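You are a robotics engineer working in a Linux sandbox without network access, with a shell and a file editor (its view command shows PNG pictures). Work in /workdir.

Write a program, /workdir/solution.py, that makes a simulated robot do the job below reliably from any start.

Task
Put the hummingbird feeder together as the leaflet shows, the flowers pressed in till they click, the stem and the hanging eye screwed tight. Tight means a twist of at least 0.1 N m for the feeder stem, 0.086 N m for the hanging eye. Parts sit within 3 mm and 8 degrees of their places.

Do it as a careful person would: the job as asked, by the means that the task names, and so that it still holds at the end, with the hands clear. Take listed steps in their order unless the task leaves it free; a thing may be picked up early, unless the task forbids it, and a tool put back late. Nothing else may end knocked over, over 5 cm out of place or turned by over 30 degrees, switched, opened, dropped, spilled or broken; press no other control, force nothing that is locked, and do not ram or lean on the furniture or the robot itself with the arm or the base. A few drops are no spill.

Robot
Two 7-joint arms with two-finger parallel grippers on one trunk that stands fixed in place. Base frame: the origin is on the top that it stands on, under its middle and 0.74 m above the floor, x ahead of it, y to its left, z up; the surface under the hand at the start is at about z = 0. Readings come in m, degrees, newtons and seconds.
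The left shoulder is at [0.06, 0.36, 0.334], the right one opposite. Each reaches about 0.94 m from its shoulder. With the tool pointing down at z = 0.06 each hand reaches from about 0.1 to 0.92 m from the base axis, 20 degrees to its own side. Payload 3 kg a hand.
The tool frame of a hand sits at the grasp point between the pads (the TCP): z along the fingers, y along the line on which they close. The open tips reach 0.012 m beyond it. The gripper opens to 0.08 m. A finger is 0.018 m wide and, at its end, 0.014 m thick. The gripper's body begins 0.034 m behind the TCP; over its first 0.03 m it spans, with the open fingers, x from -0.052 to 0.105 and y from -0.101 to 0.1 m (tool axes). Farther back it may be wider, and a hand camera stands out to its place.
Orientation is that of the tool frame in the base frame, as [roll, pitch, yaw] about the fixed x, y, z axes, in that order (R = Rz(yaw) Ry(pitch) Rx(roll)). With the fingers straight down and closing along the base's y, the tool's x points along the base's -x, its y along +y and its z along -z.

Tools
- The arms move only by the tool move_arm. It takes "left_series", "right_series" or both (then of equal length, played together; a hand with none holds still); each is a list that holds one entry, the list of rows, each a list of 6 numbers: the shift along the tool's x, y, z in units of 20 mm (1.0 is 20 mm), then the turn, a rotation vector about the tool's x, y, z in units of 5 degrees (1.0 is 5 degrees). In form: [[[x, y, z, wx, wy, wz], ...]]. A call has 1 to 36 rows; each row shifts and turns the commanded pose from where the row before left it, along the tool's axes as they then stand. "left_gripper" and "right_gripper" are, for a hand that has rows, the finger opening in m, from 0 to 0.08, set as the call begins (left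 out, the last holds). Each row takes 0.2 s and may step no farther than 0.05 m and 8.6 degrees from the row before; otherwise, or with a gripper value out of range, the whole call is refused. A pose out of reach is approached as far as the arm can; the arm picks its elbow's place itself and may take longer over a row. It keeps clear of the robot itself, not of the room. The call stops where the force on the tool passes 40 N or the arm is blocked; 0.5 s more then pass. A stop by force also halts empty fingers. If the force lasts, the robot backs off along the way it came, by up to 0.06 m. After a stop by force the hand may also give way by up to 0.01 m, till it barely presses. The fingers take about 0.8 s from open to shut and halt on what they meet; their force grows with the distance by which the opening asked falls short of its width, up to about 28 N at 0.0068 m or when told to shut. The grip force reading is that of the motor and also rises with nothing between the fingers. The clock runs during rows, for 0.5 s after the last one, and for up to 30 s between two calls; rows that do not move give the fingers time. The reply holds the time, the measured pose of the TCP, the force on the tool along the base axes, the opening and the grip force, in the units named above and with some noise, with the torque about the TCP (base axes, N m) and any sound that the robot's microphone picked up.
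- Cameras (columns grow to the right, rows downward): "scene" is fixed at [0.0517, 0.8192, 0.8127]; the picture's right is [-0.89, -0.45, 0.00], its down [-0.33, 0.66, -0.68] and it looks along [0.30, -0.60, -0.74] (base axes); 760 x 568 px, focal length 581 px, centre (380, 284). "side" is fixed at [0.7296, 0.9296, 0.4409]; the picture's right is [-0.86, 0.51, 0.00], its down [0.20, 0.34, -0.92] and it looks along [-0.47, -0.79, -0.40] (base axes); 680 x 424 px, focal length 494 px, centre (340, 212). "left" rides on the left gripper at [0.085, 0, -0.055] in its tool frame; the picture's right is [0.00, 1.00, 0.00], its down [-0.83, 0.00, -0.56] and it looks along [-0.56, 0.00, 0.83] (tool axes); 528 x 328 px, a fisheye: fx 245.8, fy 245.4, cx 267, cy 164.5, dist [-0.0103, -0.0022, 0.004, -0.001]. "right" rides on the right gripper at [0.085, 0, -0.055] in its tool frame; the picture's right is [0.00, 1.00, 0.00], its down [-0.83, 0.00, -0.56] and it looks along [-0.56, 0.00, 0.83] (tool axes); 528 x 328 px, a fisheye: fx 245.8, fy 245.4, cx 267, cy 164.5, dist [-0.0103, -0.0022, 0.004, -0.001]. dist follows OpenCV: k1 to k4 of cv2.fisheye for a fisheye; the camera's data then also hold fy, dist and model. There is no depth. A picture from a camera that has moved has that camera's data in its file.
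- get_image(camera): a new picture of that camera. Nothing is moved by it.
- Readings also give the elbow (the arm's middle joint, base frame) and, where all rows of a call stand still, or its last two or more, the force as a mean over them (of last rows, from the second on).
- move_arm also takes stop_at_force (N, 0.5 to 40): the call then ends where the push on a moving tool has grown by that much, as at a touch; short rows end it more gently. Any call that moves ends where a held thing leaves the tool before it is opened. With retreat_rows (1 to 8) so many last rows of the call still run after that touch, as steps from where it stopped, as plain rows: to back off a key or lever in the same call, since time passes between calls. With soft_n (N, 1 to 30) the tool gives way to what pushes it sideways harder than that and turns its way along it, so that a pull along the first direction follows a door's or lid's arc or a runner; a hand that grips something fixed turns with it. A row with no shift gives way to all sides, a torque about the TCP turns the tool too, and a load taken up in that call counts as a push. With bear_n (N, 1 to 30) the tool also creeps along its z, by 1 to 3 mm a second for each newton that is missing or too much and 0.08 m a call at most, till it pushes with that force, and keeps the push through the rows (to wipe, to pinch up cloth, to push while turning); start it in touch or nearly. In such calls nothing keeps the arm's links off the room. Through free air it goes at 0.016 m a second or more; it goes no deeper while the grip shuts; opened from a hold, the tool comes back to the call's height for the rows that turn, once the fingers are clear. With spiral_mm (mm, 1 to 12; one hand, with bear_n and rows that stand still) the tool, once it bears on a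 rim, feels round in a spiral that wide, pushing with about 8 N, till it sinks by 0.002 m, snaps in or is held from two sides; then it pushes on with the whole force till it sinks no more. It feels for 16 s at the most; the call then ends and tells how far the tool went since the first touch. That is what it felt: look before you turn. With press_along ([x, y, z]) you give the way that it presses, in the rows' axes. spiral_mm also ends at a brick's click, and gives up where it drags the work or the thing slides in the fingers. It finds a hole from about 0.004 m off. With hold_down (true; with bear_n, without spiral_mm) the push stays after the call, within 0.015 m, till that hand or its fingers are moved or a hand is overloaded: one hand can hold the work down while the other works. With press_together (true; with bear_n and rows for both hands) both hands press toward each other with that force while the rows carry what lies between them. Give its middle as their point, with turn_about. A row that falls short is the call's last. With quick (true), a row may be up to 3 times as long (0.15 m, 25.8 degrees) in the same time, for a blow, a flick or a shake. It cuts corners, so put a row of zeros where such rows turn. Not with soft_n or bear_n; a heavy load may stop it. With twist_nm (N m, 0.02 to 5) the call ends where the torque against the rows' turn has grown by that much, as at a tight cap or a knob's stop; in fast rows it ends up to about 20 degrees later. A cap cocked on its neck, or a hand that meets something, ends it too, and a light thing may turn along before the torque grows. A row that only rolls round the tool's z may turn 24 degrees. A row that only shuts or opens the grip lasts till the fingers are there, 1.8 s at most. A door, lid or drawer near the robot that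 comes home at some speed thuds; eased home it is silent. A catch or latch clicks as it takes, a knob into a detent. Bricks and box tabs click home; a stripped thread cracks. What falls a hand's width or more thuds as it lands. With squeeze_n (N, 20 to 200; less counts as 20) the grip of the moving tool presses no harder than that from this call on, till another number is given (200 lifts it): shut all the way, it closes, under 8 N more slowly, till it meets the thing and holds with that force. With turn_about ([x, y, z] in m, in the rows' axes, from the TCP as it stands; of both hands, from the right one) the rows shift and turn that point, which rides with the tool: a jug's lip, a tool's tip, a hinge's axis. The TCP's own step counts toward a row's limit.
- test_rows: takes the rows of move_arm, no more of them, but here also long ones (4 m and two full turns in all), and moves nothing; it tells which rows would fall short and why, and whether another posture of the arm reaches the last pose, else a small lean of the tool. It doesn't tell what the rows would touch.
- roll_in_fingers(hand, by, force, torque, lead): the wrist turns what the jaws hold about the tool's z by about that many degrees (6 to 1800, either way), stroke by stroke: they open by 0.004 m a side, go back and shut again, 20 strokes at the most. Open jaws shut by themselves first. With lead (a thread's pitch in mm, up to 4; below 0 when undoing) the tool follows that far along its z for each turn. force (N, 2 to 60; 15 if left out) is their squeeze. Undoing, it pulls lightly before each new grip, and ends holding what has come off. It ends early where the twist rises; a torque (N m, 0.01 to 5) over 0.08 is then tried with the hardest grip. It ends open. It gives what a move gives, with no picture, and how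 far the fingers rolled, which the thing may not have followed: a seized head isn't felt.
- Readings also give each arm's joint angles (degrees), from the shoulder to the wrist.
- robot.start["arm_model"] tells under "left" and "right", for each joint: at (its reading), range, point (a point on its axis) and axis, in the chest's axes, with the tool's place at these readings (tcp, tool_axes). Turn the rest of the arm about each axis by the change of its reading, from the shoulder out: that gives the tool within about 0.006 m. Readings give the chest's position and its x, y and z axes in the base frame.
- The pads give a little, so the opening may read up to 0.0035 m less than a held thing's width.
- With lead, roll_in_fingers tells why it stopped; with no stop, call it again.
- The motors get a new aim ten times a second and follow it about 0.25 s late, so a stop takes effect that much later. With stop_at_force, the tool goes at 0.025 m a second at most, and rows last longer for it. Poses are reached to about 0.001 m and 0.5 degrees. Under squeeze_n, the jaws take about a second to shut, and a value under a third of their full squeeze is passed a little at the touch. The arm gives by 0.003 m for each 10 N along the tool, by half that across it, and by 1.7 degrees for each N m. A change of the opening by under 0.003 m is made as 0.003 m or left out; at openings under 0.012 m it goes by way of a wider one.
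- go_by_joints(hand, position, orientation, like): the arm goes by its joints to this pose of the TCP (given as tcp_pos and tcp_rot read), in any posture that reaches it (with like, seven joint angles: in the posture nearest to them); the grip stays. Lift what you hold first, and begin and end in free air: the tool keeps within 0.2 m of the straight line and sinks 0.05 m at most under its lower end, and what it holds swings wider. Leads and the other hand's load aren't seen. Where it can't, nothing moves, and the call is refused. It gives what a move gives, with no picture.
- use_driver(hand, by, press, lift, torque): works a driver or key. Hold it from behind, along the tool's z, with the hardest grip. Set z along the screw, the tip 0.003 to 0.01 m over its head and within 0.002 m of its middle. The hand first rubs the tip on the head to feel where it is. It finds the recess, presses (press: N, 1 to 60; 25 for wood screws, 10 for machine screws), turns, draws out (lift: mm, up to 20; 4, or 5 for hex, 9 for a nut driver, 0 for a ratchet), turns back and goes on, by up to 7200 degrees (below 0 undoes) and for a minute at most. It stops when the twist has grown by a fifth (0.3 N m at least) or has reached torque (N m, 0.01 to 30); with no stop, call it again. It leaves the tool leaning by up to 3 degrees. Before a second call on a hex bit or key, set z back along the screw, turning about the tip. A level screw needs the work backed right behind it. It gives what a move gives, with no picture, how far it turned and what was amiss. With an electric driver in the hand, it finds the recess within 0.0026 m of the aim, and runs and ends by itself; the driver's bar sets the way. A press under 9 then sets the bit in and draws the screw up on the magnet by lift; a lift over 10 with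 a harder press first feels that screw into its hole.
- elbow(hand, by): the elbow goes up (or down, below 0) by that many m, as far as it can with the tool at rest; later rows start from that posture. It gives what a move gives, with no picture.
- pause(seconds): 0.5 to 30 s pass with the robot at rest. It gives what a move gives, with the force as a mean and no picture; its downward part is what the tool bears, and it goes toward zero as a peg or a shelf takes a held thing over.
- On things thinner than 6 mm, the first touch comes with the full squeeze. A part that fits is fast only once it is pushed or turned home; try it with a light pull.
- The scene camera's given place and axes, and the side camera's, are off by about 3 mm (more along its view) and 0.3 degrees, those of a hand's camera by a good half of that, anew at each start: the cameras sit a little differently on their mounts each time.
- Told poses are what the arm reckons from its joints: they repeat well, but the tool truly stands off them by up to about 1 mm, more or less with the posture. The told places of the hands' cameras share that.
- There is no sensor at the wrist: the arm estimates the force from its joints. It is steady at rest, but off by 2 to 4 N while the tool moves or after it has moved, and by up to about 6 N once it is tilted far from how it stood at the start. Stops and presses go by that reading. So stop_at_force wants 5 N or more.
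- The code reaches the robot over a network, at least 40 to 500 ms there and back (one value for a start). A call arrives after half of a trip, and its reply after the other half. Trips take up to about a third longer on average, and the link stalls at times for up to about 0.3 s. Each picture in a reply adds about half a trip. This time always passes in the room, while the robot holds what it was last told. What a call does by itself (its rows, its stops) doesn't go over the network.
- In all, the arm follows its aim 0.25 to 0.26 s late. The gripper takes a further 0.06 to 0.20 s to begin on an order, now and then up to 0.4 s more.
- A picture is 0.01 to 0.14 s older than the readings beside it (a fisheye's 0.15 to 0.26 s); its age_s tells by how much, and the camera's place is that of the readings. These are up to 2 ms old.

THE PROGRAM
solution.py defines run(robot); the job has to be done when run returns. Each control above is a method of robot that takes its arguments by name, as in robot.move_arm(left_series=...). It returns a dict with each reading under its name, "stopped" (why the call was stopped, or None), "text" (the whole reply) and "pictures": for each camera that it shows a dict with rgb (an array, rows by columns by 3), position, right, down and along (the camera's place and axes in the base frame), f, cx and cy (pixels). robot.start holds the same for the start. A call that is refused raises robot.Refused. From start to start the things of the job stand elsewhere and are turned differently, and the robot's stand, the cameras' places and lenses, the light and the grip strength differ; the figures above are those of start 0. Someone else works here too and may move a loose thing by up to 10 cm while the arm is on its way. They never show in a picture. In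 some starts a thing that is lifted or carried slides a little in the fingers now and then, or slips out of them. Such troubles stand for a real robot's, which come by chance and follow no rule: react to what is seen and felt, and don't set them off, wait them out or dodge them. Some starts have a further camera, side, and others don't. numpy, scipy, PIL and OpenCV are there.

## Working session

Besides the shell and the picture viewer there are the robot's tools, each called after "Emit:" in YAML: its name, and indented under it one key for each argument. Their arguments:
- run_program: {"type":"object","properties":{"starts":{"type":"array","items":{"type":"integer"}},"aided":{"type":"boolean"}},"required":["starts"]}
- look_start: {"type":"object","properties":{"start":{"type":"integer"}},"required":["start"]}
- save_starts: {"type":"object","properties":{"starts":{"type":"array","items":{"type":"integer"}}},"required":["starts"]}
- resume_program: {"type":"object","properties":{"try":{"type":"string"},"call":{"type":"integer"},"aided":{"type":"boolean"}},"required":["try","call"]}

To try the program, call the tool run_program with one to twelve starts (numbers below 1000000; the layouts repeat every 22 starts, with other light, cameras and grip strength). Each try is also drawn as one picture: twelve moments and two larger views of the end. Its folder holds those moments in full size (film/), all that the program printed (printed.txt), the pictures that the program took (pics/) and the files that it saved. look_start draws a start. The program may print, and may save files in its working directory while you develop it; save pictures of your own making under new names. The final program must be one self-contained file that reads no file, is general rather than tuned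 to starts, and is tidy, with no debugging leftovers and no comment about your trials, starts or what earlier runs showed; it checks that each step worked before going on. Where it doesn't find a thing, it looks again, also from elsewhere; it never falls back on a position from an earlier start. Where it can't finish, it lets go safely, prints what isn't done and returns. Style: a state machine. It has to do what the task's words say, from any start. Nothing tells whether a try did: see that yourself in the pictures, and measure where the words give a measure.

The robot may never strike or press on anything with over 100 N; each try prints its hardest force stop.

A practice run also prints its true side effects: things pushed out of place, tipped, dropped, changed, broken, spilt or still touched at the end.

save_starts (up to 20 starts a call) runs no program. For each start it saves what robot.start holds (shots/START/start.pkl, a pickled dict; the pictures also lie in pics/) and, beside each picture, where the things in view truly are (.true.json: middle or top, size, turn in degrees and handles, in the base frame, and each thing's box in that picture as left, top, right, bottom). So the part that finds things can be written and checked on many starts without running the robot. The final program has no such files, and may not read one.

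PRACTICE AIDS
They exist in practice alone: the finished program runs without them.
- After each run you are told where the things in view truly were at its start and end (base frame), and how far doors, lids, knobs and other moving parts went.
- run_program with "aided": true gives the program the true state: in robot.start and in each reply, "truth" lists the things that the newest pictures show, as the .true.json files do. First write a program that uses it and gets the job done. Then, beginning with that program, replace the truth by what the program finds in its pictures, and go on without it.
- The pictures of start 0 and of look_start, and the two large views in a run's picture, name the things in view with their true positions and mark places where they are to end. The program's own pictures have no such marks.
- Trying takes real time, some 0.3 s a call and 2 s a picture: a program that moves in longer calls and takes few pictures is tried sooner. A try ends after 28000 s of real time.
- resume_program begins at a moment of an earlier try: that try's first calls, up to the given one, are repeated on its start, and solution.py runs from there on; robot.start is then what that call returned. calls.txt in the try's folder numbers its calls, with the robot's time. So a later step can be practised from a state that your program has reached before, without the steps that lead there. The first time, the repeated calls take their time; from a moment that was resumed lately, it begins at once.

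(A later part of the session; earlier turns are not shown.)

```bash
cd /workdir; cat src/c_shapes.py src/d_vision.py
```

```text
# --------------------------------------------------------------------------------------------
# Shapes: unions of convex solids, given in mm
# --------------------------------------------------------------------------------------------

class Solid:
    """A convex body: its corners, its face planes and points along its edges."""

    def __init__(self, corners_mm):
        self.corners = np.asarray(corners_mm, float) * MM
        self.middle = self.corners.mean(axis=0)
        hull = ConvexHull(self.corners)
        self.volume = hull.volume
        self.triangles = self.corners[hull.simplices]
        self.planes = np.unique(hull.equations.round(7), axis=0)
        spacing = max(1.2 * MM, np.ptp(self.corners, axis=0).max() / 60)
        rows = []
        for face, (triangle, neighbours) in enumerate(zip(hull.simplices, hull.neighbors)):
            for k, other in enumerate(neighbours):
                n0, n1 = hull.equations[face, :3], hull.equations[other, :3]
                if other < face or n0 @ n1 > 0.9999:
                    continue
                a, b = self.corners[np.delete(triangle, k)]
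                count = max(1, round(np.linalg.norm(b - a) / spacing))
                rows += [(a + (b - a) * (i + 0.5) / count, unit(b - a), n0, n1)
                         for i in range(count)]
        self.edges = np.array(rows)

    def entry(self, origin, rays):
        """How far along each ray (1 is its end) it enters the solid; inf where it misses."""
        slope = rays @ self.planes[:, :3].T
        slope[np.abs(slope) < 1e-12] = 1e-12
        t = -(self.planes[:, :3] @ origin + self.planes[:, 3]) / slope
        enter = np.where(slope < 0, t, -np.inf).max(axis=1)
        leave = np.where(slope > 0, t, np.inf).min(axis=1)
        return np.where((enter < leave) & (leave > 0), enter, np.inf)

    def distance(self, points):
        """Distance from the solid, never too large; negative inside."""
        return (points @ self.planes[:, :3].T + self.planes[:, 3]).max(axis=-1)

    def surface(self, spacing):
        points = [self.corners]
        for a, b, c in self.triangles:
            n = int(max(np.linalg.norm(b - a), np.linalg.norm(c - a), np.linalg.norm(c - b))
                    / (0.5 * spacing)) + 1
            i, j = np.triu_indices(n + 1)
            points.append(a + np.outer(i / n, b - a) + np.outer((j - i) / n, c - a))
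        return thinned(np.concatenate(points), 0.75 * spacing)


def thinned(points, spacing):
    _, first = np.unique(np.floor(points / spacing).astype(int), axis=0, return_index=True)
    return points[np.sort(first)]


def placed(corners, at):
    return corners if at is None else apply(at, corners)


def box(x, y, z, at=None):
    return Solid(placed(np.array([(a, b, c) for a in x for b in y for c in z], float), at))


def circle(radius, z=0.0, sides=24, centre=(0, 0)):
    a = np.arange(sides) * 2 * np.pi / sides
    r = radius * 2 / (1 + np.cos(np.pi / sides))
    return np.stack([centre[0] + r * np.cos(a), centre[1] + r * np.sin(a), np.full(sides, z)], 1)


def square(side, z, centre=(0, 0)):
    return np.array([(centre[0] + a * side / 2, centre[1] + b * side / 2, z)
                     for a, b in ((1, 1), (-1, 1), (-1, -1), (1, -1))])


def lathe(profile, sides=24, at=None):
    """A convex solid of revolution from (radius, z) pairs."""
    return Solid(placed(np.concatenate([circle(r, z, sides) for r, z in profile]), at))


def loop_edges(corners_mm, normal=UP, closed=True):
    """Points along a polygon that runs anticlockwise round the normal, with their tangent,
    outward direction and that normal."""
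    corners = np.asarray(corners_mm, float) * MM
    rows = []
    for a, b in list(zip(corners, np.roll(corners, -1, axis=0)))[:None if closed else -1]:
        count = max(1, round(np.linalg.norm(b - a) / (1.2 * MM)))
        skip = 1 if count > 4 else 0
        rows += [(a + (b - a) * (i + 0.5) / count, unit(b - a), np.cross(unit(b - a), normal),
                  normal) for i in range(skip, count - skip)]
    return np.array(rows)


class Shape:
    """A rigid thing of one colour cue; holes are dark patches on its faces."""

    def __init__(self, cue, solids, holes=(), spacing=3.0, hidden=()):
        self.cue, self.solids = cue, list(solids)
        self.colour = "brass" if cue == "yellow" else cue
        self.holes = np.concatenate(holes) if holes else np.zeros((0, 4, 3))
        self.bodies = self.solids + list(hidden)
        self.corners = np.concatenate([s.corners for s in self.bodies])
        self.middle = np.average([s.middle for s in self.solids], axis=0,
                                 weights=[s.volume ** (2 / 3) for s in self.solids])
        self.radius = np.linalg.norm(self.corners - self.middle, axis=1).max()
        self.edges = np.concatenate([s.edges for s in self.solids])
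        self.cloud = np.concatenate([s.surface(spacing * MM) for s in self.bodies])

    def entry(self, origin, rays):
        return np.min([s.entry(origin, rays) for s in self.bodies], axis=0)

    def distance(self, points):
        return np.min([s.distance(points) for s in self.bodies], axis=0)

    def contours(self, eye):
        """What shows from this point: (cue, points, outward directions) of outline and holes."""
        p, t, n0, n1 = np.moveaxis(self.edges, 1, 0)
        rim = np.sum((eye - p) * n0, axis=1) * np.sum((eye - p) * n1, axis=1) < 0
        p, out = p[rim], unit(np.cross(t[rim], p[rim] - eye))
        out *= np.sign(np.sum(out * (n0 + n1)[rim], axis=1))[:, None]
        rays = p + 1.0 * MM * out - eye
        free = np.all([np.isinf(s.entry(eye, rays)) for s in self.solids], axis=0)
        free &= self.entry(eye, rays) > 1
        found = [(self.cue, p[free], out[free])]
        if len(self.holes):
            p, t, side, normal = np.moveaxis(self.holes, 1, 0)
            out = unit(np.cross(t, p - eye))
            out *= np.sign(np.sum(out * side, axis=1))[:, None]
            free = (angle(eye - p, normal) < 68) & (self.entry(eye, p + MM * normal - eye) > 1)
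            found.append(("dark", p[free], out[free]))
        return found


QUARTERS = [turn(2, a) for a in (0, 90, 180, 270)]

PERCH_PEG, PERCH_TOP, PERCH_BAR_X, PERCH_BAR_Z = 18.2, 35.8, 30.0, 23.0
PERCH = Shape("red", [
    Solid(np.concatenate([square(6, 0), square(8.3, 1.8), square(8.3, PERCH_PEG)])),
    box((-6.1, 6.1), (-6.1, 6.1), (PERCH_PEG, PERCH_TOP)),
    box((6, PERCH_BAR_X), (-2.9, 2.9), (PERCH_BAR_Z - 2.9, PERCH_BAR_Z + 2.9)),
    lathe([(2.9, -22), (2.9, 22)], 12, shift(PERCH_BAR_X, 0, PERCH_BAR_Z) @ turn(0, 90))])

FLOWER_PEG, FLOWER_DISC, FLOWER_TOP = 10.5, 13.0, 24.0
PETAL = np.array([(x, s * y, z) for x, y in ((0, 3), (10.2, 6.4), (14.4, 2.6), (15.3, 0.9))
                  for s in (-1, 1) for z in (FLOWER_PEG, FLOWER_DISC)])
FLOWER = Shape("yellow", [
    lathe([(3, 0), (4, 1.5), (4, FLOWER_PEG)], 16),
    lathe([(6.7, FLOWER_DISC), (6.7, FLOWER_TOP - 1), (5.7, FLOWER_TOP)], 16),
    *(Solid(apply(turn(2, a), PETAL)) for a in range(0, 360, 60))],
    [loop_edges(circle(1.8, FLOWER_TOP, 10))])

EYE_NUT, EYE_RING_Z, EYE_RING_RADIUS = 14.5, 25.4, 11.0
RING_PIECE = np.concatenate([apply(turn(1, a), circle(2.1, 0, 8, (EYE_RING_RADIUS, 0)))
                             for a in (-11.25, 11.25)])
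EYE = Shape("brass", [
    lathe([(12, 0), (12, EYE_NUT - 0.7), (11.3, EYE_NUT)]),
    *(Solid(apply(shift(z=EYE_RING_Z) @ turn(1, a), RING_PIECE))
      for a in np.arange(-225, 46, 22.5))])

STEM_NUT, STEM_COLLAR, STEM_THREAD, STEM_TOP = 16.4, 72.2, 141.8, 150.0
STEM = Shape("brass", [
    lathe([(13, 0), (13, STEM_NUT - 1), (12, STEM_NUT)]),
    lathe([(5.8, STEM_NUT), (5.8, STEM_COLLAR - 3.3)], 16),
    lathe([(10.7, STEM_COLLAR - 3.3), (10.7, STEM_COLLAR)]),
    lathe([(2.9, STEM_COLLAR), (2.9, STEM_THREAD)], 12),
    lathe([(2.5, STEM_THREAD), (2.5, STEM_TOP)], 12)])

BEAD_TOP = 18.0
BEAD = Shape("teal", [lathe([(8.4, 0), (11.3, 3.5), (12.4, 7), (12.4, 11), (11.3, 14.5),
                             (8.4, BEAD_TOP)])],
             [loop_edges(circle(4.6, BEAD_TOP, 20)), loop_edges(circle(4.6, 0, 20)[::-1], -UP)])

MOAT_RIM, MOAT_TOP = 28.0, 30.0
MOAT = Shape("green", [lathe([(25.2, 0), (26.1, MOAT_RIM)], 36),
                       lathe([(7.8, MOAT_RIM), (7.8, MOAT_TOP)], 16)],
             [loop_edges(circle(23.4, MOAT_RIM, 60)), loop_edges(circle(3.4, MOAT_TOP, 16)),
              loop_edges(circle(7.8, MOAT_TOP, 32)[::-1])], 5)

GUARD_DOME, GUARD_TOP = 28.3, 48.0
GUARD = Shape("red", [lathe([(14.9, GUARD_DOME), (14.9, GUARD_TOP)], 32)],
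              [loop_edges(circle(3.5, GUARD_TOP, 16))], 7,
              [lathe([(70, 0), (45, 19), (14, GUARD_DOME - 0.5)], 32)])

COVER_PLATE, COVER_TOP, PORT_RADIUS = 6.1, 22.0, 53.0
COVER = Shape("red", [
    lathe([(76.3, 0), (76.3, COVER_PLATE)], 64), lathe([(17, COVER_PLATE), (17, COVER_TOP)], 32)],
    [loop_edges(square(16.9, COVER_TOP)),
     *(loop_edges(apply(Q, circle(4.45, COVER_PLATE, 16, (PORT_RADIUS, 0)))) for Q in QUARTERS)], 7)

SOCKET_RADIUS, SOCKET_TOP, BASIN_RIM, POST_TOP, STUD_TOP = 90.1, 28.0, 33.8, 56.0, 64.0
STUD = Shape("brass", [lathe([(2.5, POST_TOP), (2.5, STUD_TOP)], 12)])
BASIN = Shape("pale", [
    lathe([(63, 0), (75.1, BASIN_RIM)], 64),
    *(box((SOCKET_RADIUS - 9, SOCKET_RADIUS + 9), (-9, 9), (0, SOCKET_TOP), Q) for Q in QUARTERS),
    *(box((60, SOCKET_RADIUS - 9), (-3.2, 3.2), (2, SOCKET_TOP - 2), Q) for Q in QUARTERS)],
    [loop_edges(apply(Q, square(8.8, SOCKET_TOP, (SOCKET_RADIUS, 0)))) for Q in QUARTERS], 6,
    [box((-8, 8), (-8, 8), (BASIN_RIM, POST_TOP)), *STUD.solids])

BLOCK_TOP = 26.0
BLOCK = Shape("green", [box((-100, 100), (-140, 140), (0, BLOCK_TOP))], spacing=12)

LEAFLET_DEPTH = 193.0
LEAFLET = Shape("pale", [Solid([(x, y, z) for y in (-210, 210) for x, z in (
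    (0, 0), (0, 4), (150, 265), (155, 265), (LEAFLET_DEPTH, 0))])], spacing=30)


# --------------------------------------------------------------------------------------------
# Pictures, colour cues and the fit of a shape to its contours
# --------------------------------------------------------------------------------------------

def ramp(value, low, high):
    return np.clip((value - low) / (high - low), 0, 1)


def sample(image, uv):
    flat = uv.reshape(-1, uv.shape[-2], 2).astype(np.float32)
    out = cv2.remap(image, flat, None, cv2.INTER_LINEAR, borderMode=cv2.BORDER_REPLICATE)
    return out.reshape(uv.shape[:-1] + image.shape[2:])


class View:
    """A picture, the pose of its camera (x right, y down, z ahead) and what blocks its sight."""

    def __init__(self, picture, camera, blockers=(), balls=np.zeros((0, 4))):
        self.rgb = np.asarray(picture["rgb"], np.float32)
        self.size = np.array(self.rgb.shape[1::-1])
        self.camera = camera
        self.focal = np.array([picture["f"], picture.get("fy", picture["f"])])
        self.centre = np.array([picture["cx"], picture["cy"]])
        self.dist = np.asarray(picture["dist"])
        self.blockers, self.balls = list(blockers), balls
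        self.cues = {}

    @property
    def eye(self):
        return self.camera[:3, 3]

    def bent(self, theta):
        t2, k = np.minimum(theta, 1.6) ** 2, self.dist
        return theta * (1 + t2 * (k[0] + t2 * (k[1] + t2 * (k[2] + t2 * k[3]))))

    def project(self, points):
        p = (points - self.eye) @ self.camera[:3, :3]
        r = np.maximum(np.hypot(p[..., 0], p[..., 1]), 1e-9)
        return self.centre + self.focal * p[..., :2] * (
            self.bent(np.arctan2(r, p[..., 2])) / r)[..., None]

    def rays(self, uv):
        p = (np.asarray(uv, float) - self.centre) / self.focal
        r = np.maximum(np.linalg.norm(p, axis=-1, keepdims=True), 1e-9)
        table = np.linspace(0, 1.5, 600)
        theta = np.interp(r, self.bent(table), table)
        return np.concatenate([p / r * np.sin(theta), np.cos(theta)], -1) @ self.camera[:3, :3].T

    def on_level(self, uv, z):
        rays = self.rays(uv)
        return self.eye + rays * ((z - self.eye[2]) / np.minimum(rays[..., 2:], -1e-3))

    def inside(self, uv, border=3):
        ok = np.all((uv > border) & (uv < self.size - 1 - border), axis=-1)
        return ok & (np.linalg.norm((uv - self.centre) / self.focal, axis=-1) < 1.04)

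    def unblocked(self, points, blockers=()):
        """Which of the points the robot and these (shape, pose) pairs leave in sight."""
        blockers = self.blockers + list(blockers)
        bounds = [(*apply(T, shape.middle), shape.radius) for shape, T in blockers]
        balls = np.concatenate([np.reshape(bounds, (-1, 4)), self.balls])
        rays, centres = points - self.eye, balls[:, :3] - self.eye
        lengths, dots = np.sum(rays ** 2, axis=1), centres @ rays.T
        t = np.clip(dots / lengths, 0, 1)
        met = (np.sum(centres ** 2, axis=1) - balls[:, 3] ** 2)[:, None] < t * (2 * dots - t * lengths)
        free = ~met[len(blockers):].any(axis=0)
        for (shape, T), near in zip(blockers, met):
            near = near & free
            if near.any():
                free[near] = shape.entry(apply(inv(T), self.eye), rays[near] @ T[:3, :3]) > 1
        return free

    def seen(self, points, blockers=()):
        seen = self.inside(self.project(points))
        seen[seen] = self.unblocked(points[seen], blockers)
        return seen

    def open_to_table(self, blockers=()):
        """A picture that is 1 where the sight down to the table is free, else 0."""
        grid = np.stack(np.meshgrid(*(np.arange(1, n, 3.0) for n in self.size)), axis=-1)
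        free = self.seen(self.on_level(grid.reshape(-1, 2), MM), blockers).reshape(grid.shape[:2])
        free = cv2.erode(free.astype(np.float32), np.ones((3, 3)))
        return cv2.resize(free, tuple(self.size), interpolation=cv2.INTER_NEAREST)

    def shifted(self, by):
        view = copy.copy(self)
        view.camera = moved(self.camera, by)
        return view

    def cue(self, name):
        """How much each pixel looks like this colour, from 0 to 1."""
        if not self.cues:
            self.cues.update(colour_cues(self.rgb))
        return self.cues[name]


def colour_cues(rgb):
    """The colour cast is taken from the wooden top, whose shades lie along warm = amber."""
    r, g, b = np.moveaxis(np.log(cv2.GaussianBlur(rgb, (0, 0), 0.7) + 10), 2, 0)
    warm, amber = r - g, g - b
    wood = (warm > 0.15) & (warm < 0.6) & (amber > 0.1) & (amber < 0.6) & (g > 3.9)
    cast = np.median((warm - amber)[wood]) if wood.mean() > 0.05 else 0.0
    lean = warm - amber - cast
    level = np.percentile(warm[wood] + amber[wood], 70) / 2 if wood.mean() > 0.05 else 0.32
    not_green = ramp(warm, -0.07, 0.07)
    cues = {
        "red": ramp(lean, 0.2, 0.6) * ramp(warm, 0.2, 0.4),
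        "yellow": ramp(-lean, 0.2, 0.5) * not_green,
        "brass": np.maximum(ramp(-lean, 0.15, 0.4), ramp(amber - level, 0.12, 0.32)) * not_green,
        "teal": ramp(-warm, 0.1, 0.4) * ramp(-amber, -0.12, 0.02),
        "green": ramp(-warm, 0.0, 0.25) * ramp(amber, 0.0, 0.12),
        "pale": ramp(level - (np.abs(warm) + np.abs(amber)) / 2, 0.2 * level, 0.6 * level)
        * ramp(g, 3.8, 4.3),
        "wood": ramp(-np.abs(lean), -0.25, -0.15) * ramp(warm + amber, 0.7 * level, 1.2 * level),
        "dark": -1.4 * np.maximum(np.maximum(r, g), b)}
    return {name: image.astype(np.float32) for name, image in cues.items()}


def measure_edges(view, cue, points, outward, reach):
    """Looks across each contour point for the step where the cue ends. Gives the step's offset
    (pixels, outward), its weight (0 where there is none) and the pixels to a metre."""
    uv = view.project(points)
    normal = view.project(points + 1e-4 * outward) - uv
    scale = np.linalg.norm(normal, axis=1)
    normal /= scale[:, None]
    steps = np.arange(-reach - 2.5, reach + 2.6, 0.5)
    profile = sample(view.cue(cue), uv[:, None] + steps[:, None] * normal[:, None])
    kernel = np.array([1, 1, 1, 1, 0.6, 0, -0.6, -1, -1, -1, -1]) / 4.6
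    drop = ndimage.correlate1d(profile, kernel, axis=1)[:, 5:-5]
    steps = steps[5:-5]
    best = np.argmax(np.minimum(drop, 0.9) * np.exp(-0.35 * (steps / reach) ** 2) + 0.05 * drop, 1)
    weight = ramp(drop[np.arange(len(best)), best], 0.15, 0.45)
    offset = steps[best]
    if reach <= 3:
        fine = np.arange(-2.5, 2.6, 0.25)
        for _ in range(2):
            colour = sample(view.rgb, uv[:, None] + (offset[:, None] + fine)[..., None]
                            * normal[:, None])
            change = np.linalg.norm(colour - colour[:, -3:].mean(axis=1, keepdims=True), axis=2)
            change = np.maximum.accumulate(change[:, ::-1], axis=1)
            contrast = np.maximum(change[:, -2], 1e-3)
            share = np.minimum(change / contrast[:, None], 1)
            offset = offset + np.clip(share.sum(axis=1) * 0.25 - 2.625, -1, 1)
        weight = weight * ramp(contrast, 8, 30)
    return offset, weight, scale / 1e-4


class Fit:
    """A shape, a guess at its pose, and how well the pictures bear it out. The pose is expected
    within sigma of the first guess: mm along, then degrees about, the given axes."""

    def __init__(self, shape, T, sigma=(20, 20, 20, 40, 40, 40), axes=np.eye(3), pivot=None):
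        self.shape, self.T, self.guess = shape, T, T
        self.pivot = shape.middle if pivot is None else pivot
        self.stiffness = np.kron(np.eye(2), axes.T) / np.concatenate(
            [np.multiply(sigma[:3], MM), np.radians(sigma[3:])])[:, None]
        self.support, self.supports, self.counts = 0.0, [], []
        self.score, self.purities = -np.inf, []

    def drift(self):
        return np.concatenate([apply(self.T, self.pivot) - apply(self.guess, self.pivot),
                               rotvec(self.T[:3, :3] @ self.guess[:3, :3].T)])

    def advance(self, step):
        pivot = apply(self.T, self.pivot)
        self.T = pose(pivot) @ nudge(step) @ pose(-pivot) @ self.T


def contour_rows(shape, T, view, blockers, reach):
    """Every visible contour point as a row: the point, its outward direction, the offset, weight
    and scale of its edge, and whether it belongs to a hole."""
    rows = [np.zeros((0, 10))]
    for cue, points, outward in shape.contours(apply(inv(T), view.eye)):
        points, outward = apply(T, points), outward @ T[:3, :3].T
        seen = view.seen(points, blockers)
        if seen.any():
            points, outward = points[seen], outward[seen]
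            rows.append(np.column_stack([points, outward,
                                         *measure_edges(view, cue, points, outward, reach),
                                         np.full(len(points), cue == "dark")]))
    return np.concatenate(rows)


def refine(fits, views, blockers=(), reaches=(7, 7, 5, 3, 3, 2, 2), slack=0.5):
    """Moves the poses till their contours lie on the edges in the pictures. The poses hold for
    the first view; the other cameras may be about slack mm off where they are thought to be.
    Blur may widen all outlines, and all holes, by a part of a pixel; that is estimated too."""
    first_view = 8 * len(fits)
    offsets = np.zeros((len(views), 3))
    stiffness = block_diag(*(block_diag(fit.stiffness, np.eye(2) / 0.3) for fit in fits),
                           np.eye(3) / 1e-6, np.eye(3 * len(views) - 3) / (slack * MM))
    prior = stiffness.T @ stiffness
    for reach in reaches:
        blocks = []
        for f, fit in enumerate(fits):
            others = list(blockers) + [(other.shape, other.T) for other in fits if other is not fit]
            for v, view in enumerate(views):
                rows = contour_rows(fit.shape, fit.T, view.shifted(offsets[v]), others, reach)
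                push, hole = rows[:, 3:6] * rows[:, 8:9], rows[:, 9:]
                J = np.zeros((len(rows), len(prior)))
                J[:, 8 * f:8 * f + 8] = np.hstack(
                    [push, np.cross(rows[:, :3] - apply(fit.T, fit.pivot), push), hole, 1 - hole])
                J[:, first_view + 3 * v:first_view + 3 * v + 3] = -push
                blocks.append(np.hstack([J, rows[:, 6:8], np.tile((f, v), (len(rows), 1))]))
        rows = np.concatenate(blocks)
        J, (offset, weight, of_fit, of_view) = rows[:, :-4], rows[:, -4:].T
        away = np.concatenate([*(np.append(fit.drift(), (0, 0)) for fit in fits), offsets.ravel()])
        step = np.zeros(len(prior))
        for _ in range(4):
            w = weight / (1 + ((offset - J @ step) / (0.25 * reach)) ** 2) / (0.4 * reach) ** 2
            step = np.linalg.solve(J.T @ (J * w[:, None]) + prior, J.T @ (w * offset) - prior @ away)
        offsets += step[first_view:].reshape(-1, 3)
        good = (weight > 0.3) & (np.abs(offset - J @ step) < 1.0)
        for f, fit in enumerate(fits):
            fit.advance(step[8 * f:8 * f + 6])
            own = [(of_fit == f) & (of_view == v) for v in range(len(views))]
            fit.counts = np.array([good[rows].sum() for rows in own])
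            fit.supports = fit.counts / (np.sum(own, axis=1) + 3)
            fit.support = fit.counts.sum() / (np.sum(own) + 3)
    return fits[0]


# --------------------------------------------------------------------------------------------
# The fingers in their own camera: they tell where that camera sits on its mount
# --------------------------------------------------------------------------------------------

CAMERA_SLANT = 34.25
CAMERA_MOUNT = shift(0.085, 0, -0.055) @ turn(1, -CAMERA_SLANT) @ turn(2, 90)
PAD_NEAR, PAD_FAR, PAD_BACK, PAD_TIP, PAD_THICK = 10.95, -8.05, -5.72, 7.88, 8.0


class Pads:
    """The edges of the dark finger pads that stand out in the hand's own picture."""

    middle = np.zeros(3)

    def __init__(self, opening):
        inner = opening / MM / 2
        outer = inner + PAD_THICK
        front = loop_edges([(PAD_NEAR, outer, PAD_BACK), (PAD_NEAR, outer, PAD_TIP),
                            (PAD_NEAR, inner + 1, PAD_TIP)], (1, 0, 0), closed=False)
        back = loop_edges([(PAD_FAR, inner + 1, PAD_BACK), (PAD_FAR, outer, PAD_BACK),
                           (PAD_NEAR, outer, PAD_BACK)], (0, 0, -1), closed=False)
        edges = np.concatenate([front, back])
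        self.edges = np.concatenate([edges, edges * (1, -1, 1)])

    def contours(self, eye):
        p, t, side, _ = np.moveaxis(self.edges, 1, 0)
        out = unit(np.cross(t, p - eye))
        return [("dark", p, out * np.sign(np.sum(out * side, axis=1))[:, None])]


def calibrate_camera(picture, opening):
    """The camera's pose in the tool frame, from a picture of the fingers."""
    view, pads = View(picture, CAMERA_MOUNT), Pads(opening)
    fits = [Fit(pads, np.eye(4), (2, 2, 2, 0.15, 0.15, 0.15)) for _ in range(9)]
    for fit, (up, across) in zip(fits, product((-3, 0, 3), repeat=2)):
        fit.T = pose(apply(CAMERA_MOUNT, np.array([across, up, 0]) * MM) - CAMERA_MOUNT[:3, 3])
        refine([fit], [view])
    return inv(max(fits, key=lambda fit: fit.support).T) @ CAMERA_MOUNT
```

```bash
cd /workdir; cat src/p_job.py src/k_arms.py src/m_rig.py
```

```text
# --------------------------------------------------------------------------------------------
# The job
# --------------------------------------------------------------------------------------------

OVERLOOKS = {"right": [(0.3, -0.58), (0.42, -0.36), (0.28, -0.12)],
             "left": [(0.3, 0.58), (0.42, 0.36), (0.42, 0.0), (0.28, 0.12)]}
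FAR_VIEWS = [(0.22, 50, 1.5), (0.28, 45, 2.0), (0.26, 60, 2.2), (0.36, 42, 3.0)]
TOP_VIEWS = [(0.2, 5, 0), (0.24, 5, 0.3), (0.22, 20, 0.4), (0.22, 35, 0.8), (0.3, 25, 1.4),
             *FAR_VIEWS]
SIDE_VIEWS = [(0.15, 34, 0), (0.17, 20, 0.3), (0.17, 50, 0.3), (0.22, 34, 0.6), (0.26, 20, 1.0),
              *FAR_VIEWS]
LOW_VIEWS = [(0.19, 68, 0), (0.22, 68, 0.2), (0.26, 70, 0.5), (0.22, 55, 0.6), (0.26, 55, 0.9),
             (0.31, 65, 1.2)]
IN_HAND = (2, 1, 2, 4, 6, 4)
ON_TABLE = (3, 3, 1, 0.2, 0.2, 2)


class State(Enum):
    SURVEY = auto()
    CHOOSE = auto()
    INSPECT = auto()
    FETCH = auto()
    PUT_DOWN = auto()
    HAND_OVER = auto()
    ALIGN = auto()
    INSERT = auto()
    SCREW = auto()
    RELEASE = auto()
    CHECK = auto()
    RECOVER = auto()
    FINISH = auto()
    DONE = auto()


class Job:
    """The state machine. Each state is a method that returns the next state."""

    def __init__(self, robot):
        self.rig = Rig(robot)
        self.arms, self.world = self.rig.arms, self.rig.world
        self.state = State.SURVEY
        self.thing = self.hand = self.seating = None
        self.watching = False
        self.views, self.troubles, self.setbacks = [], [], []

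    def run(self):
        while self.state is not State.DONE:
            try:
                self.state = getattr(self, self.state.name.lower())()
            except Setback as setback:
                self.setbacks.append(str(setback))
                self.state = State.RECOVER

    @property
    def steps_left(self):
        return [step for step in STEPS if self.world.count(step.part) < len(step.places)]

    @property
    def step(self):
        return self.steps_left[0]

    @property
    def load(self):
        return self.rig.load[self.hand]

    def survey(self):
        """Looks over the whole table with both hand cameras."""
        rig, views = self.rig, []
        for hand in HANDS:
            if self.world.ends is None:
                T = self.arms.tool(hand)
                self.arms.line(hand, moved(T, UP * (0.4 - T[2, 3])))
        for hand in HANDS:
            rig.park(OTHER[hand])
            for place in OVERLOOKS[hand]:
                rig.travel(hand, rig.reach(rig.space(hand), overlook(*place)))
                views.append(rig.look(hand))
        self.world.survey(views, [step.part for step in self.steps_left])
        return State.CHOOSE

    def choose(self):
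        """Picks the loose thing that is most likely to serve for the next step."""
        if not self.steps_left:
            return State.FINISH
        options = [thing for thing in self.world.loose if self.step.part in thing.kinds]
        if not options:
            raise Setback(f"no {self.step.part.name} is to be seen")
        self.thing = min(options, key=lambda thing: (
            sum(np.linalg.norm(thing.centre - place) < 0.03 for place in self.troubles)
            + np.linalg.norm(thing.centre - self.world.basin[:3, 3])))
        return State.INSPECT

    def inspect(self):
        """Finds out from two sides how the thing and its neighbours lie."""
        rig, world, thing = self.rig, self.world, self.thing
        farther = 0.0 if thing.small else 0.06
        self.views = []
        for choices in (TOP_VIEWS, SIDE_VIEWS):
            centre = thing.centre

            def too_alike(eye):
                return sum(0.05 * max(35 - angle(eye - centre, view.eye - centre), 0)
                           for view in self.views)

            reaches = {hand: rig.viewpoint(rig.own_space(hand), centre,
                                           [(d + farther, *more) for d, *more in choices],
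                                           world.known([thing]), too_alike) for hand in HANDS}
            hand = min(HANDS, key=lambda hand: reaches[hand].cost + 0.7 * rig.is_parked(hand)
                       if reaches[hand] else np.inf)
            reach = reaches[hand]
            rig.park(OTHER[hand])
            rig.travel(hand, reach)
            self.views.append(rig.look(hand))
            if len(self.views) == 1:
                world.restock(self.views, centre)
                if thing not in world.loose:
                    return State.CHOOSE
        near = [other for other in world.loose if other is not thing and other.small
                and np.linalg.norm((other.centre - thing.centre)[:2]) < 0.1 + farther]
        found = world.identify(thing, self.views)
        for other in near:
            world.identify(other, self.views)
        if not found:
            raise Setback(f"the {thing.part.name} cannot be made out")
        return State.FETCH if thing.part is self.step.part else State.CHOOSE

    def fetch(self):
        """Takes the thing, after a last look from just above it."""
        rig, arms, world, thing = self.rig, self.arms, self.world, self.thing
        plan = plan_fetch(rig, self.step, thing)
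        if plan is None:
            raise Setback(f"there is no room to take the {thing.part.name}")
        hand = self.hand = plan.hand
        rig.park(OTHER[hand])
        rig.travel(hand, plan.reach)
        views, blockers = [rig.look(hand)] + self.views, world.known([thing])
        fit = refine([Fit(thing.part.shape, thing.T, (3, 3, 0.7, 2, 2, 4))], views, blockers, slack=1)
        if appraise(fit, thing.part, views[:1], blockers).purities[0] < 0.3:
            return State.INSPECT
        T = fit.T @ plan.grip.T
        arms.line(hand, T @ shift(z=-0.03), opening=plan.opening)
        if not arms.line(hand, T, stop_at_force=10):
            raise Setback(f"the fingers met something at the {thing.part.name}")
        arms.grip(hand, 0.0)
        if arms.opening(hand) < 1.5 * MM:
            raise Setback(f"the fingers missed the {thing.part.name}")
        world.loose.remove(thing)
        rig.load[hand] = Load(thing, inv(arms.tool(hand)) @ fit.T, arms.opening(hand))
        arms.line(hand, lifted(T))
        rig.check_hold(hand)
        as_planned = (-3 * MM < arms.opening(hand) - plan.grip.width < 2 * MM
                      and self.find_load([rig.look(hand)]).support > 0.35)
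        if not as_planned or plan.onward is plan_laying:
            return State.PUT_DOWN
        return State.ALIGN if plan.onward is plan_seat else State.HAND_OVER

    def find_load(self, views):
        """Corrects the pose of the part in the hand; gives its pose in the first view."""
        tool = self.arms.tool(self.hand)
        fit = refine([Fit(self.load.thing.part.shape, tool @ self.load.T, IN_HAND, tool[:3, :3])],
                     views, self.world.known(), slack=1.5)
        if fit.support > 0.35:
            self.load.T = inv(tool) @ fit.T
        return fit

    def put_down(self):
        """Lays the part down in the open, from where it can be taken in a better way."""
        rig, arms, hand, load = self.rig, self.arms, self.hand, self.load
        plan = plan_laying(rig, self.step, hand, load)
        if plan is None:
            raise Setback(f"there is no room to lay the {load.thing.part.name} down")
        rig.park(OTHER[hand])
        rig.travel(hand, plan.reach)
        arms.line(hand, moved(plan.T, UP * 0.015))
        arms.line(hand, plan.T, stop_at_force=8)
        arms.grip(hand, plan.opening)
        rig.load[hand] = None
        self.thing = Thing(load.thing.kinds, pose(apply(arms.tool(hand) @ load.T,
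                                                        load.thing.part.shape.middle)), False)
        self.world.loose.append(self.thing)
        arms.line(hand, arms.aim[hand] @ shift(z=-WITHDRAW))
        arms.line(hand, moved(arms.aim[hand], UP * 0.03), opening=WIDE_OPEN)
        return State.INSPECT

    def hand_over(self):
        """Passes the part to the other hand, which takes it by its upper end."""
        rig, arms, giver, load = self.rig, self.arms, self.hand, self.load
        plan = plan_meeting(rig, self.step, giver, load)
        if plan is None:
            return State.PUT_DOWN
        taker = plan.hand
        rig.park(taker)
        rig.travel(giver, plan.giving)
        rig.travel(taker, plan.reach)
        for back in (0.03, 0.0):
            fit = self.find_load([rig.look(taker), rig.look(giver)])
            if fit.support < 0.35:
                raise Setback(f"the {load.thing.part.name} cannot be made out in the hand")
            T = fit.T @ plan.grip.T
            if not arms.line(taker, T @ shift(z=-back), opening=plan.opening, stop_at_force=8):
                raise Setback(f"the fingers met something at the {load.thing.part.name}")
        arms.grip(taker, 0.0)
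        if not -4 * MM < arms.opening(taker) - plan.grip.width < 3 * MM:
            raise Setback(f"the fingers missed the {load.thing.part.name}")
        arms.grip(giver, load.width + 9 * MM)
        rig.load[giver] = None
        rig.load[taker] = Load(load.thing, inv(arms.tool(taker)) @ fit.T, arms.opening(taker))
        self.hand = taker
        arms.line(giver, arms.aim[giver] @ shift(z=-STANDOFF))
        arms.grip(giver, WIDE_OPEN)
        rig.check_hold(taker)
        self.find_load([rig.look(taker), rig.look(giver)])
        return State.ALIGN

    def seat_pose(self, height):
        """The tool pose that holds the part so far above its seat."""
        seat = self.world.base(self.step) @ self.seating.place
        if self.step.spins is ANY_SPIN:
            seat = seat @ turn(2, heading((inv(seat) @ self.arms.tool(self.hand) @ self.load.T)[:, 0]))
        return moved(seat @ inv(self.load.T), UP * height)

    def align(self):
        """Brings the part over its place; both cameras tell how it stands to that place."""
        rig, arms, world, step, hand = self.rig, self.arms, self.world, self.step, self.hand
        self.seating = plan_seat(rig, step, hand, self.load)
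        if self.seating is None:
            return State.HAND_OVER
        rig.park(OTHER[hand])
        rig.travel(hand, self.seating.reach)
        entry = moved(world.base(step) @ self.seating.place, UP * (step.depth + 3 * MM))[:3, 3]
        self.watch(entry)
        for height in (HOVER, 0.008):
            arms.line(hand, self.seat_pose(step.depth + height))
            rig.check_hold(hand)
            self.measure()
        arms.line(hand, self.seat_pose(step.depth + 3 * MM))
        return State.INSERT

    def watch(self, entry):
        """Puts the other hand's camera where it sees the point from the side."""
        rig, hand = self.rig, self.hand
        space = rig.space(OTHER[hand])
        way = [self.seat_pose(z) for z in np.linspace(self.seating.slide, self.step.depth + HOVER, 4)]
        holder = [body for T in way for body in hand_shapes(T, self.seating.opening)]
        space.other_hand += holder + [(PALM, way[0] @ shift(z=-WITHDRAW))]
        low = self.seat_pose(self.step.depth)
        own = unit((apply(low, CAMERA_MOUNT[:3, 3]) - entry) * (1, 1, 0))
        self.watching = False
        for _ in range(3):
            reach = rig.viewpoint(
                space, entry, LOW_VIEWS, self.world.known() + hand_shapes(low, self.load.width),
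                lambda eye: 1.5 * (own @ unit((eye - entry) * (1, 1, 0))) ** 2)
            if reach is None or reach.cost > 7 or self.watching:
                break
            self.watching = rig.try_travel(OTHER[hand], reach)

    def measure(self):
        """Corrects the pose of the part in the hand and that of the feeder by new pictures."""
        rig, world, step, hand = self.rig, self.world, self.step, self.hand
        views = [rig.look(hand)] + ([rig.look(OTHER[hand])] if self.watching else [])
        tool, base = self.arms.tool(hand), world.base(step)
        held = Fit(step.part.shape, tool @ self.load.T, IN_HAND, tool[:3, :3])
        under = Fit(step.base, base, ON_TABLE)
        refine([held, under], views, [body for body in world.known() if body[0] is not step.base],
               slack=1.5)
        if held.support < 0.35 or under.support < 0.3:
            raise Setback(f"the {step.part.name} and its place cannot be made out")
        self.load.T = inv(tool) @ held.T
        world.move_feeder(under.T @ inv(base))

    def insert(self):
        return State.DONE

    def recover(self):
        return State.DONE


def run(robot):
    Job(robot).run()


# --------------------------------------------------------------------------------------------
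# The robot's controls, in poses
# --------------------------------------------------------------------------------------------

class Arms:
    """Sends moves and keeps the newest readings."""

    def __init__(self, robot):
        self.robot, self.reply = robot, robot.start
        self.readings = dict(robot.start)
        self.aim = {hand: self.tool(hand) for hand in HANDS}
        self.resting = True
        self.mount = {hand: calibrate_camera(robot.start["pictures"][hand], self.opening(hand))
                      for hand in HANDS}

    def call(self, control, **arguments):
        try:
            self.reply = getattr(self.robot, control)(**arguments)
        except self.robot.Refused as refusal:
            raise Setback(f"{control} was refused: {refusal}") from None
        self.readings.update(self.reply)
        self.resting = control in ("pause", "get_image")
        return self.reply

    def tool(self, hand):
        R = Rotation.from_euler("xyz", self.readings[hand + "_tcp_rot"], degrees=True).as_matrix()
        return pose(self.readings[hand + "_tcp_pos"], R)

    def joints(self, hand):
        return np.array(self.readings[hand + "_joint angles"], float)

    def opening(self, hand):
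        return float(np.clip(self.readings[hand + "_finger_gap"], 0, WIDE_OPEN))

    def force(self, hand):
        return np.array(self.readings[hand + "_ft_force"], float)

    def play(self, hand, poses, opening=None, **options):
        """Takes the tool through these poses; tells whether the move ran to its end."""
        rows = []
        for A, B in zip([self.aim[hand]] + poses, poses):
            D = inv(A) @ B
            rows.append([*(D[:3, 3] / 0.02), *(np.degrees(rotvec(D[:3, :3])) / 5)])
        if opening is not None:
            options[hand + "_gripper"] = float(np.clip(opening, 0, WIDE_OPEN))
        reply = self.call("move_arm", **{hand + "_series": [np.round(rows, 5).tolist()]}, **options)
        self.aim[hand] = self.tool(hand) if reply["stopped"] else poses[-1]
        return not reply["stopped"]

    def line(self, hand, T, step=0.03, **options):
        distance = gap_between(self.aim[hand], T)[0]
        return self.play(hand, between(self.aim[hand], T, max(step, distance / 30)), **options)

    def grip(self, hand, opening, **options):
        self.play(hand, [self.aim[hand]], opening, **options)

    def swing(self, hand, joints):
        """Goes to this posture by the joints; tells whether the robot agreed to."""
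        T = tool_pose(hand, joints)
        try:
            reply = self.call("go_by_joints", hand=hand, position=T[:3, 3].tolist(),
                              orientation=np.array(roll_pitch_yaw(T)).tolist(),
                              like=np.asarray(joints).tolist())
        except Setback:
            return False
        self.aim[hand] = self.tool(hand) if reply["stopped"] else T
        return True

    def pause(self, seconds=0.5):
        self.call("pause", seconds=seconds)

    def picture(self, hand):
        if not self.resting:
            self.pause()
        return self.call("get_image", camera=hand)["pictures"][hand]


# --------------------------------------------------------------------------------------------
# The arms in the room: safe moves and looks
# --------------------------------------------------------------------------------------------

PARKING = {"left": (0.3, 0.58), "right": (0.3, -0.58)}


def overlook(x, y):
    """The tool pose whose camera looks down on this place from high up."""
    return shift(x, y, 0.46) @ turn(1, CAMERA_SLANT - 5) @ DOWN @ pose(-CAMERA_MOUNT[:3, 3])


class Load:
    """A thing in a hand, its pose in the tool frame, and the opening that held it at first."""

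    def __init__(self, thing, T, width):
        self.thing, self.T, self.width = thing, T, width

    def body(self):
        return self.thing.part.shape, self.T


class Rig:
    def __init__(self, robot):
        self.arms, self.world = Arms(robot), World()
        self.load = dict.fromkeys(HANDS)
        self.shunned = {hand: [] for hand in HANDS}
        self.parking = {}
        for hand in HANDS:
            options = postures(hand, overlook(*PARKING[hand]))
            self.parking[hand] = Reach(options[np.argmin(posture_cost(options))], 0.0)

    def hand_bodies(self, hand):
        T, load = self.arms.tool(hand), self.load[hand]
        return hand_shapes(T, self.arms.opening(hand)) + (
            [(load.body()[0], T @ load.T)] if load else [])

    def space(self, hand, without=(), other_joints=None, other_opening=WIDE_OPEN):
        """The room for this arm, with the other one as it stands, or in the given posture."""
        other = OTHER[hand]
        if other_joints is None:
            other_joints, bodies = self.arms.joints(other), self.hand_bodies(other)
        else:
            bodies = hand_shapes(tool_pose(other, other_joints), other_opening)
        return Space(hand, self.world.obstacles(without), self.world.wall,
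                     robot_balls(other, other_joints, WIDE_OPEN)[0], bodies)

    def own_space(self, hand, without=()):
        """The room for this arm once the other one is parked."""
        return self.space(hand, without, self.parking[OTHER[hand]].joints)

    def dislike(self, hand):
        """A cost for postures like those to which no way was found."""
        return lambda joints: sum(5.0 * (np.abs(joints - bad).max(axis=1) < 30)
                                  for bad in self.shunned[hand])

    def reach(self, space, start, ends=(), opening=WIDE_OPEN, load=None, **options):
        return find_reach(space, self.arms.joints(space.hand), start, list(ends), opening, load,
                          self.dislike(space.hand), **options)

    def viewpoint(self, space, point, choices, screens, penalty=None):
        return find_view(space, self.arms.joints(space.hand), point, choices, screens, penalty,
                         self.dislike(space.hand))

    def try_travel(self, hand, reach):
        """Goes through free air to the posture of the reach; tells whether there was a way."""
        arms, load = self.arms, self.load[hand]
        if np.abs(reach.joints - arms.joints(hand)).max() < 1:
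            return True
        refused = []
        while len(refused) < 4:
            route = find_route(self.space(hand), arms.joints(hand), reach.joints,
                               arms.opening(hand), load and load.body(), refused)
            if route is None:
                break
            for goal in route:
                leg = np.array([arms.joints(hand), goal])
                if not all(self.swing(hand, joints) for joints in short_legs(hand, *leg)):
                    refused.append(leg)
                    break
            else:
                return True
        self.shunned[hand].append(reach.joints)
        return False

    def travel(self, hand, reach):
        if reach is None or not self.try_travel(hand, reach):
            raise Setback(f"the {hand} arm has no way for its next move")

    def swing(self, hand, joints):
        """Goes to the posture by the joints; tells whether the robot agreed to."""
        if not self.arms.swing(hand, joints):
            return False
        self.check_hold(hand)
        if self.arms.reply["stopped"]:
            raise Setback(f"the {hand} arm was stopped: {self.arms.reply['stopped']}")
        return True

    def check_hold(self, hand):
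        load = self.load[hand]
        if load and self.arms.opening(hand) < min(0.4 * load.width, 2 * MM):
            self.load[hand] = None
            raise Setback(f"the {load.thing.part.name} has left the fingers")

    def is_parked(self, hand):
        return gap_between(self.arms.tool(hand), overlook(*PARKING[hand]))[0] < 0.01

    def park(self, hand):
        if not self.is_parked(hand):
            self.travel(hand, self.parking[hand])

    def look(self, hand):
        """A picture of that hand's camera, taken at rest."""
        arms, other = self.arms, OTHER[hand]
        picture = arms.picture(hand)
        blockers = [(PALM_BODY, arms.tool(hand)), (PALM, arms.tool(other)), *FIXTURES,
                    *((FINGER_SHADOW, arms.tool(h) @ F)
                      for h in HANDS for F in finger_poses(arms.opening(h)))]
        balls = np.concatenate([robot_balls(h, arms.joints(h), WIDE_OPEN)[0] for h in HANDS])
        return View(picture, arms.tool(hand) @ arms.mount[hand], blockers, balls)
```

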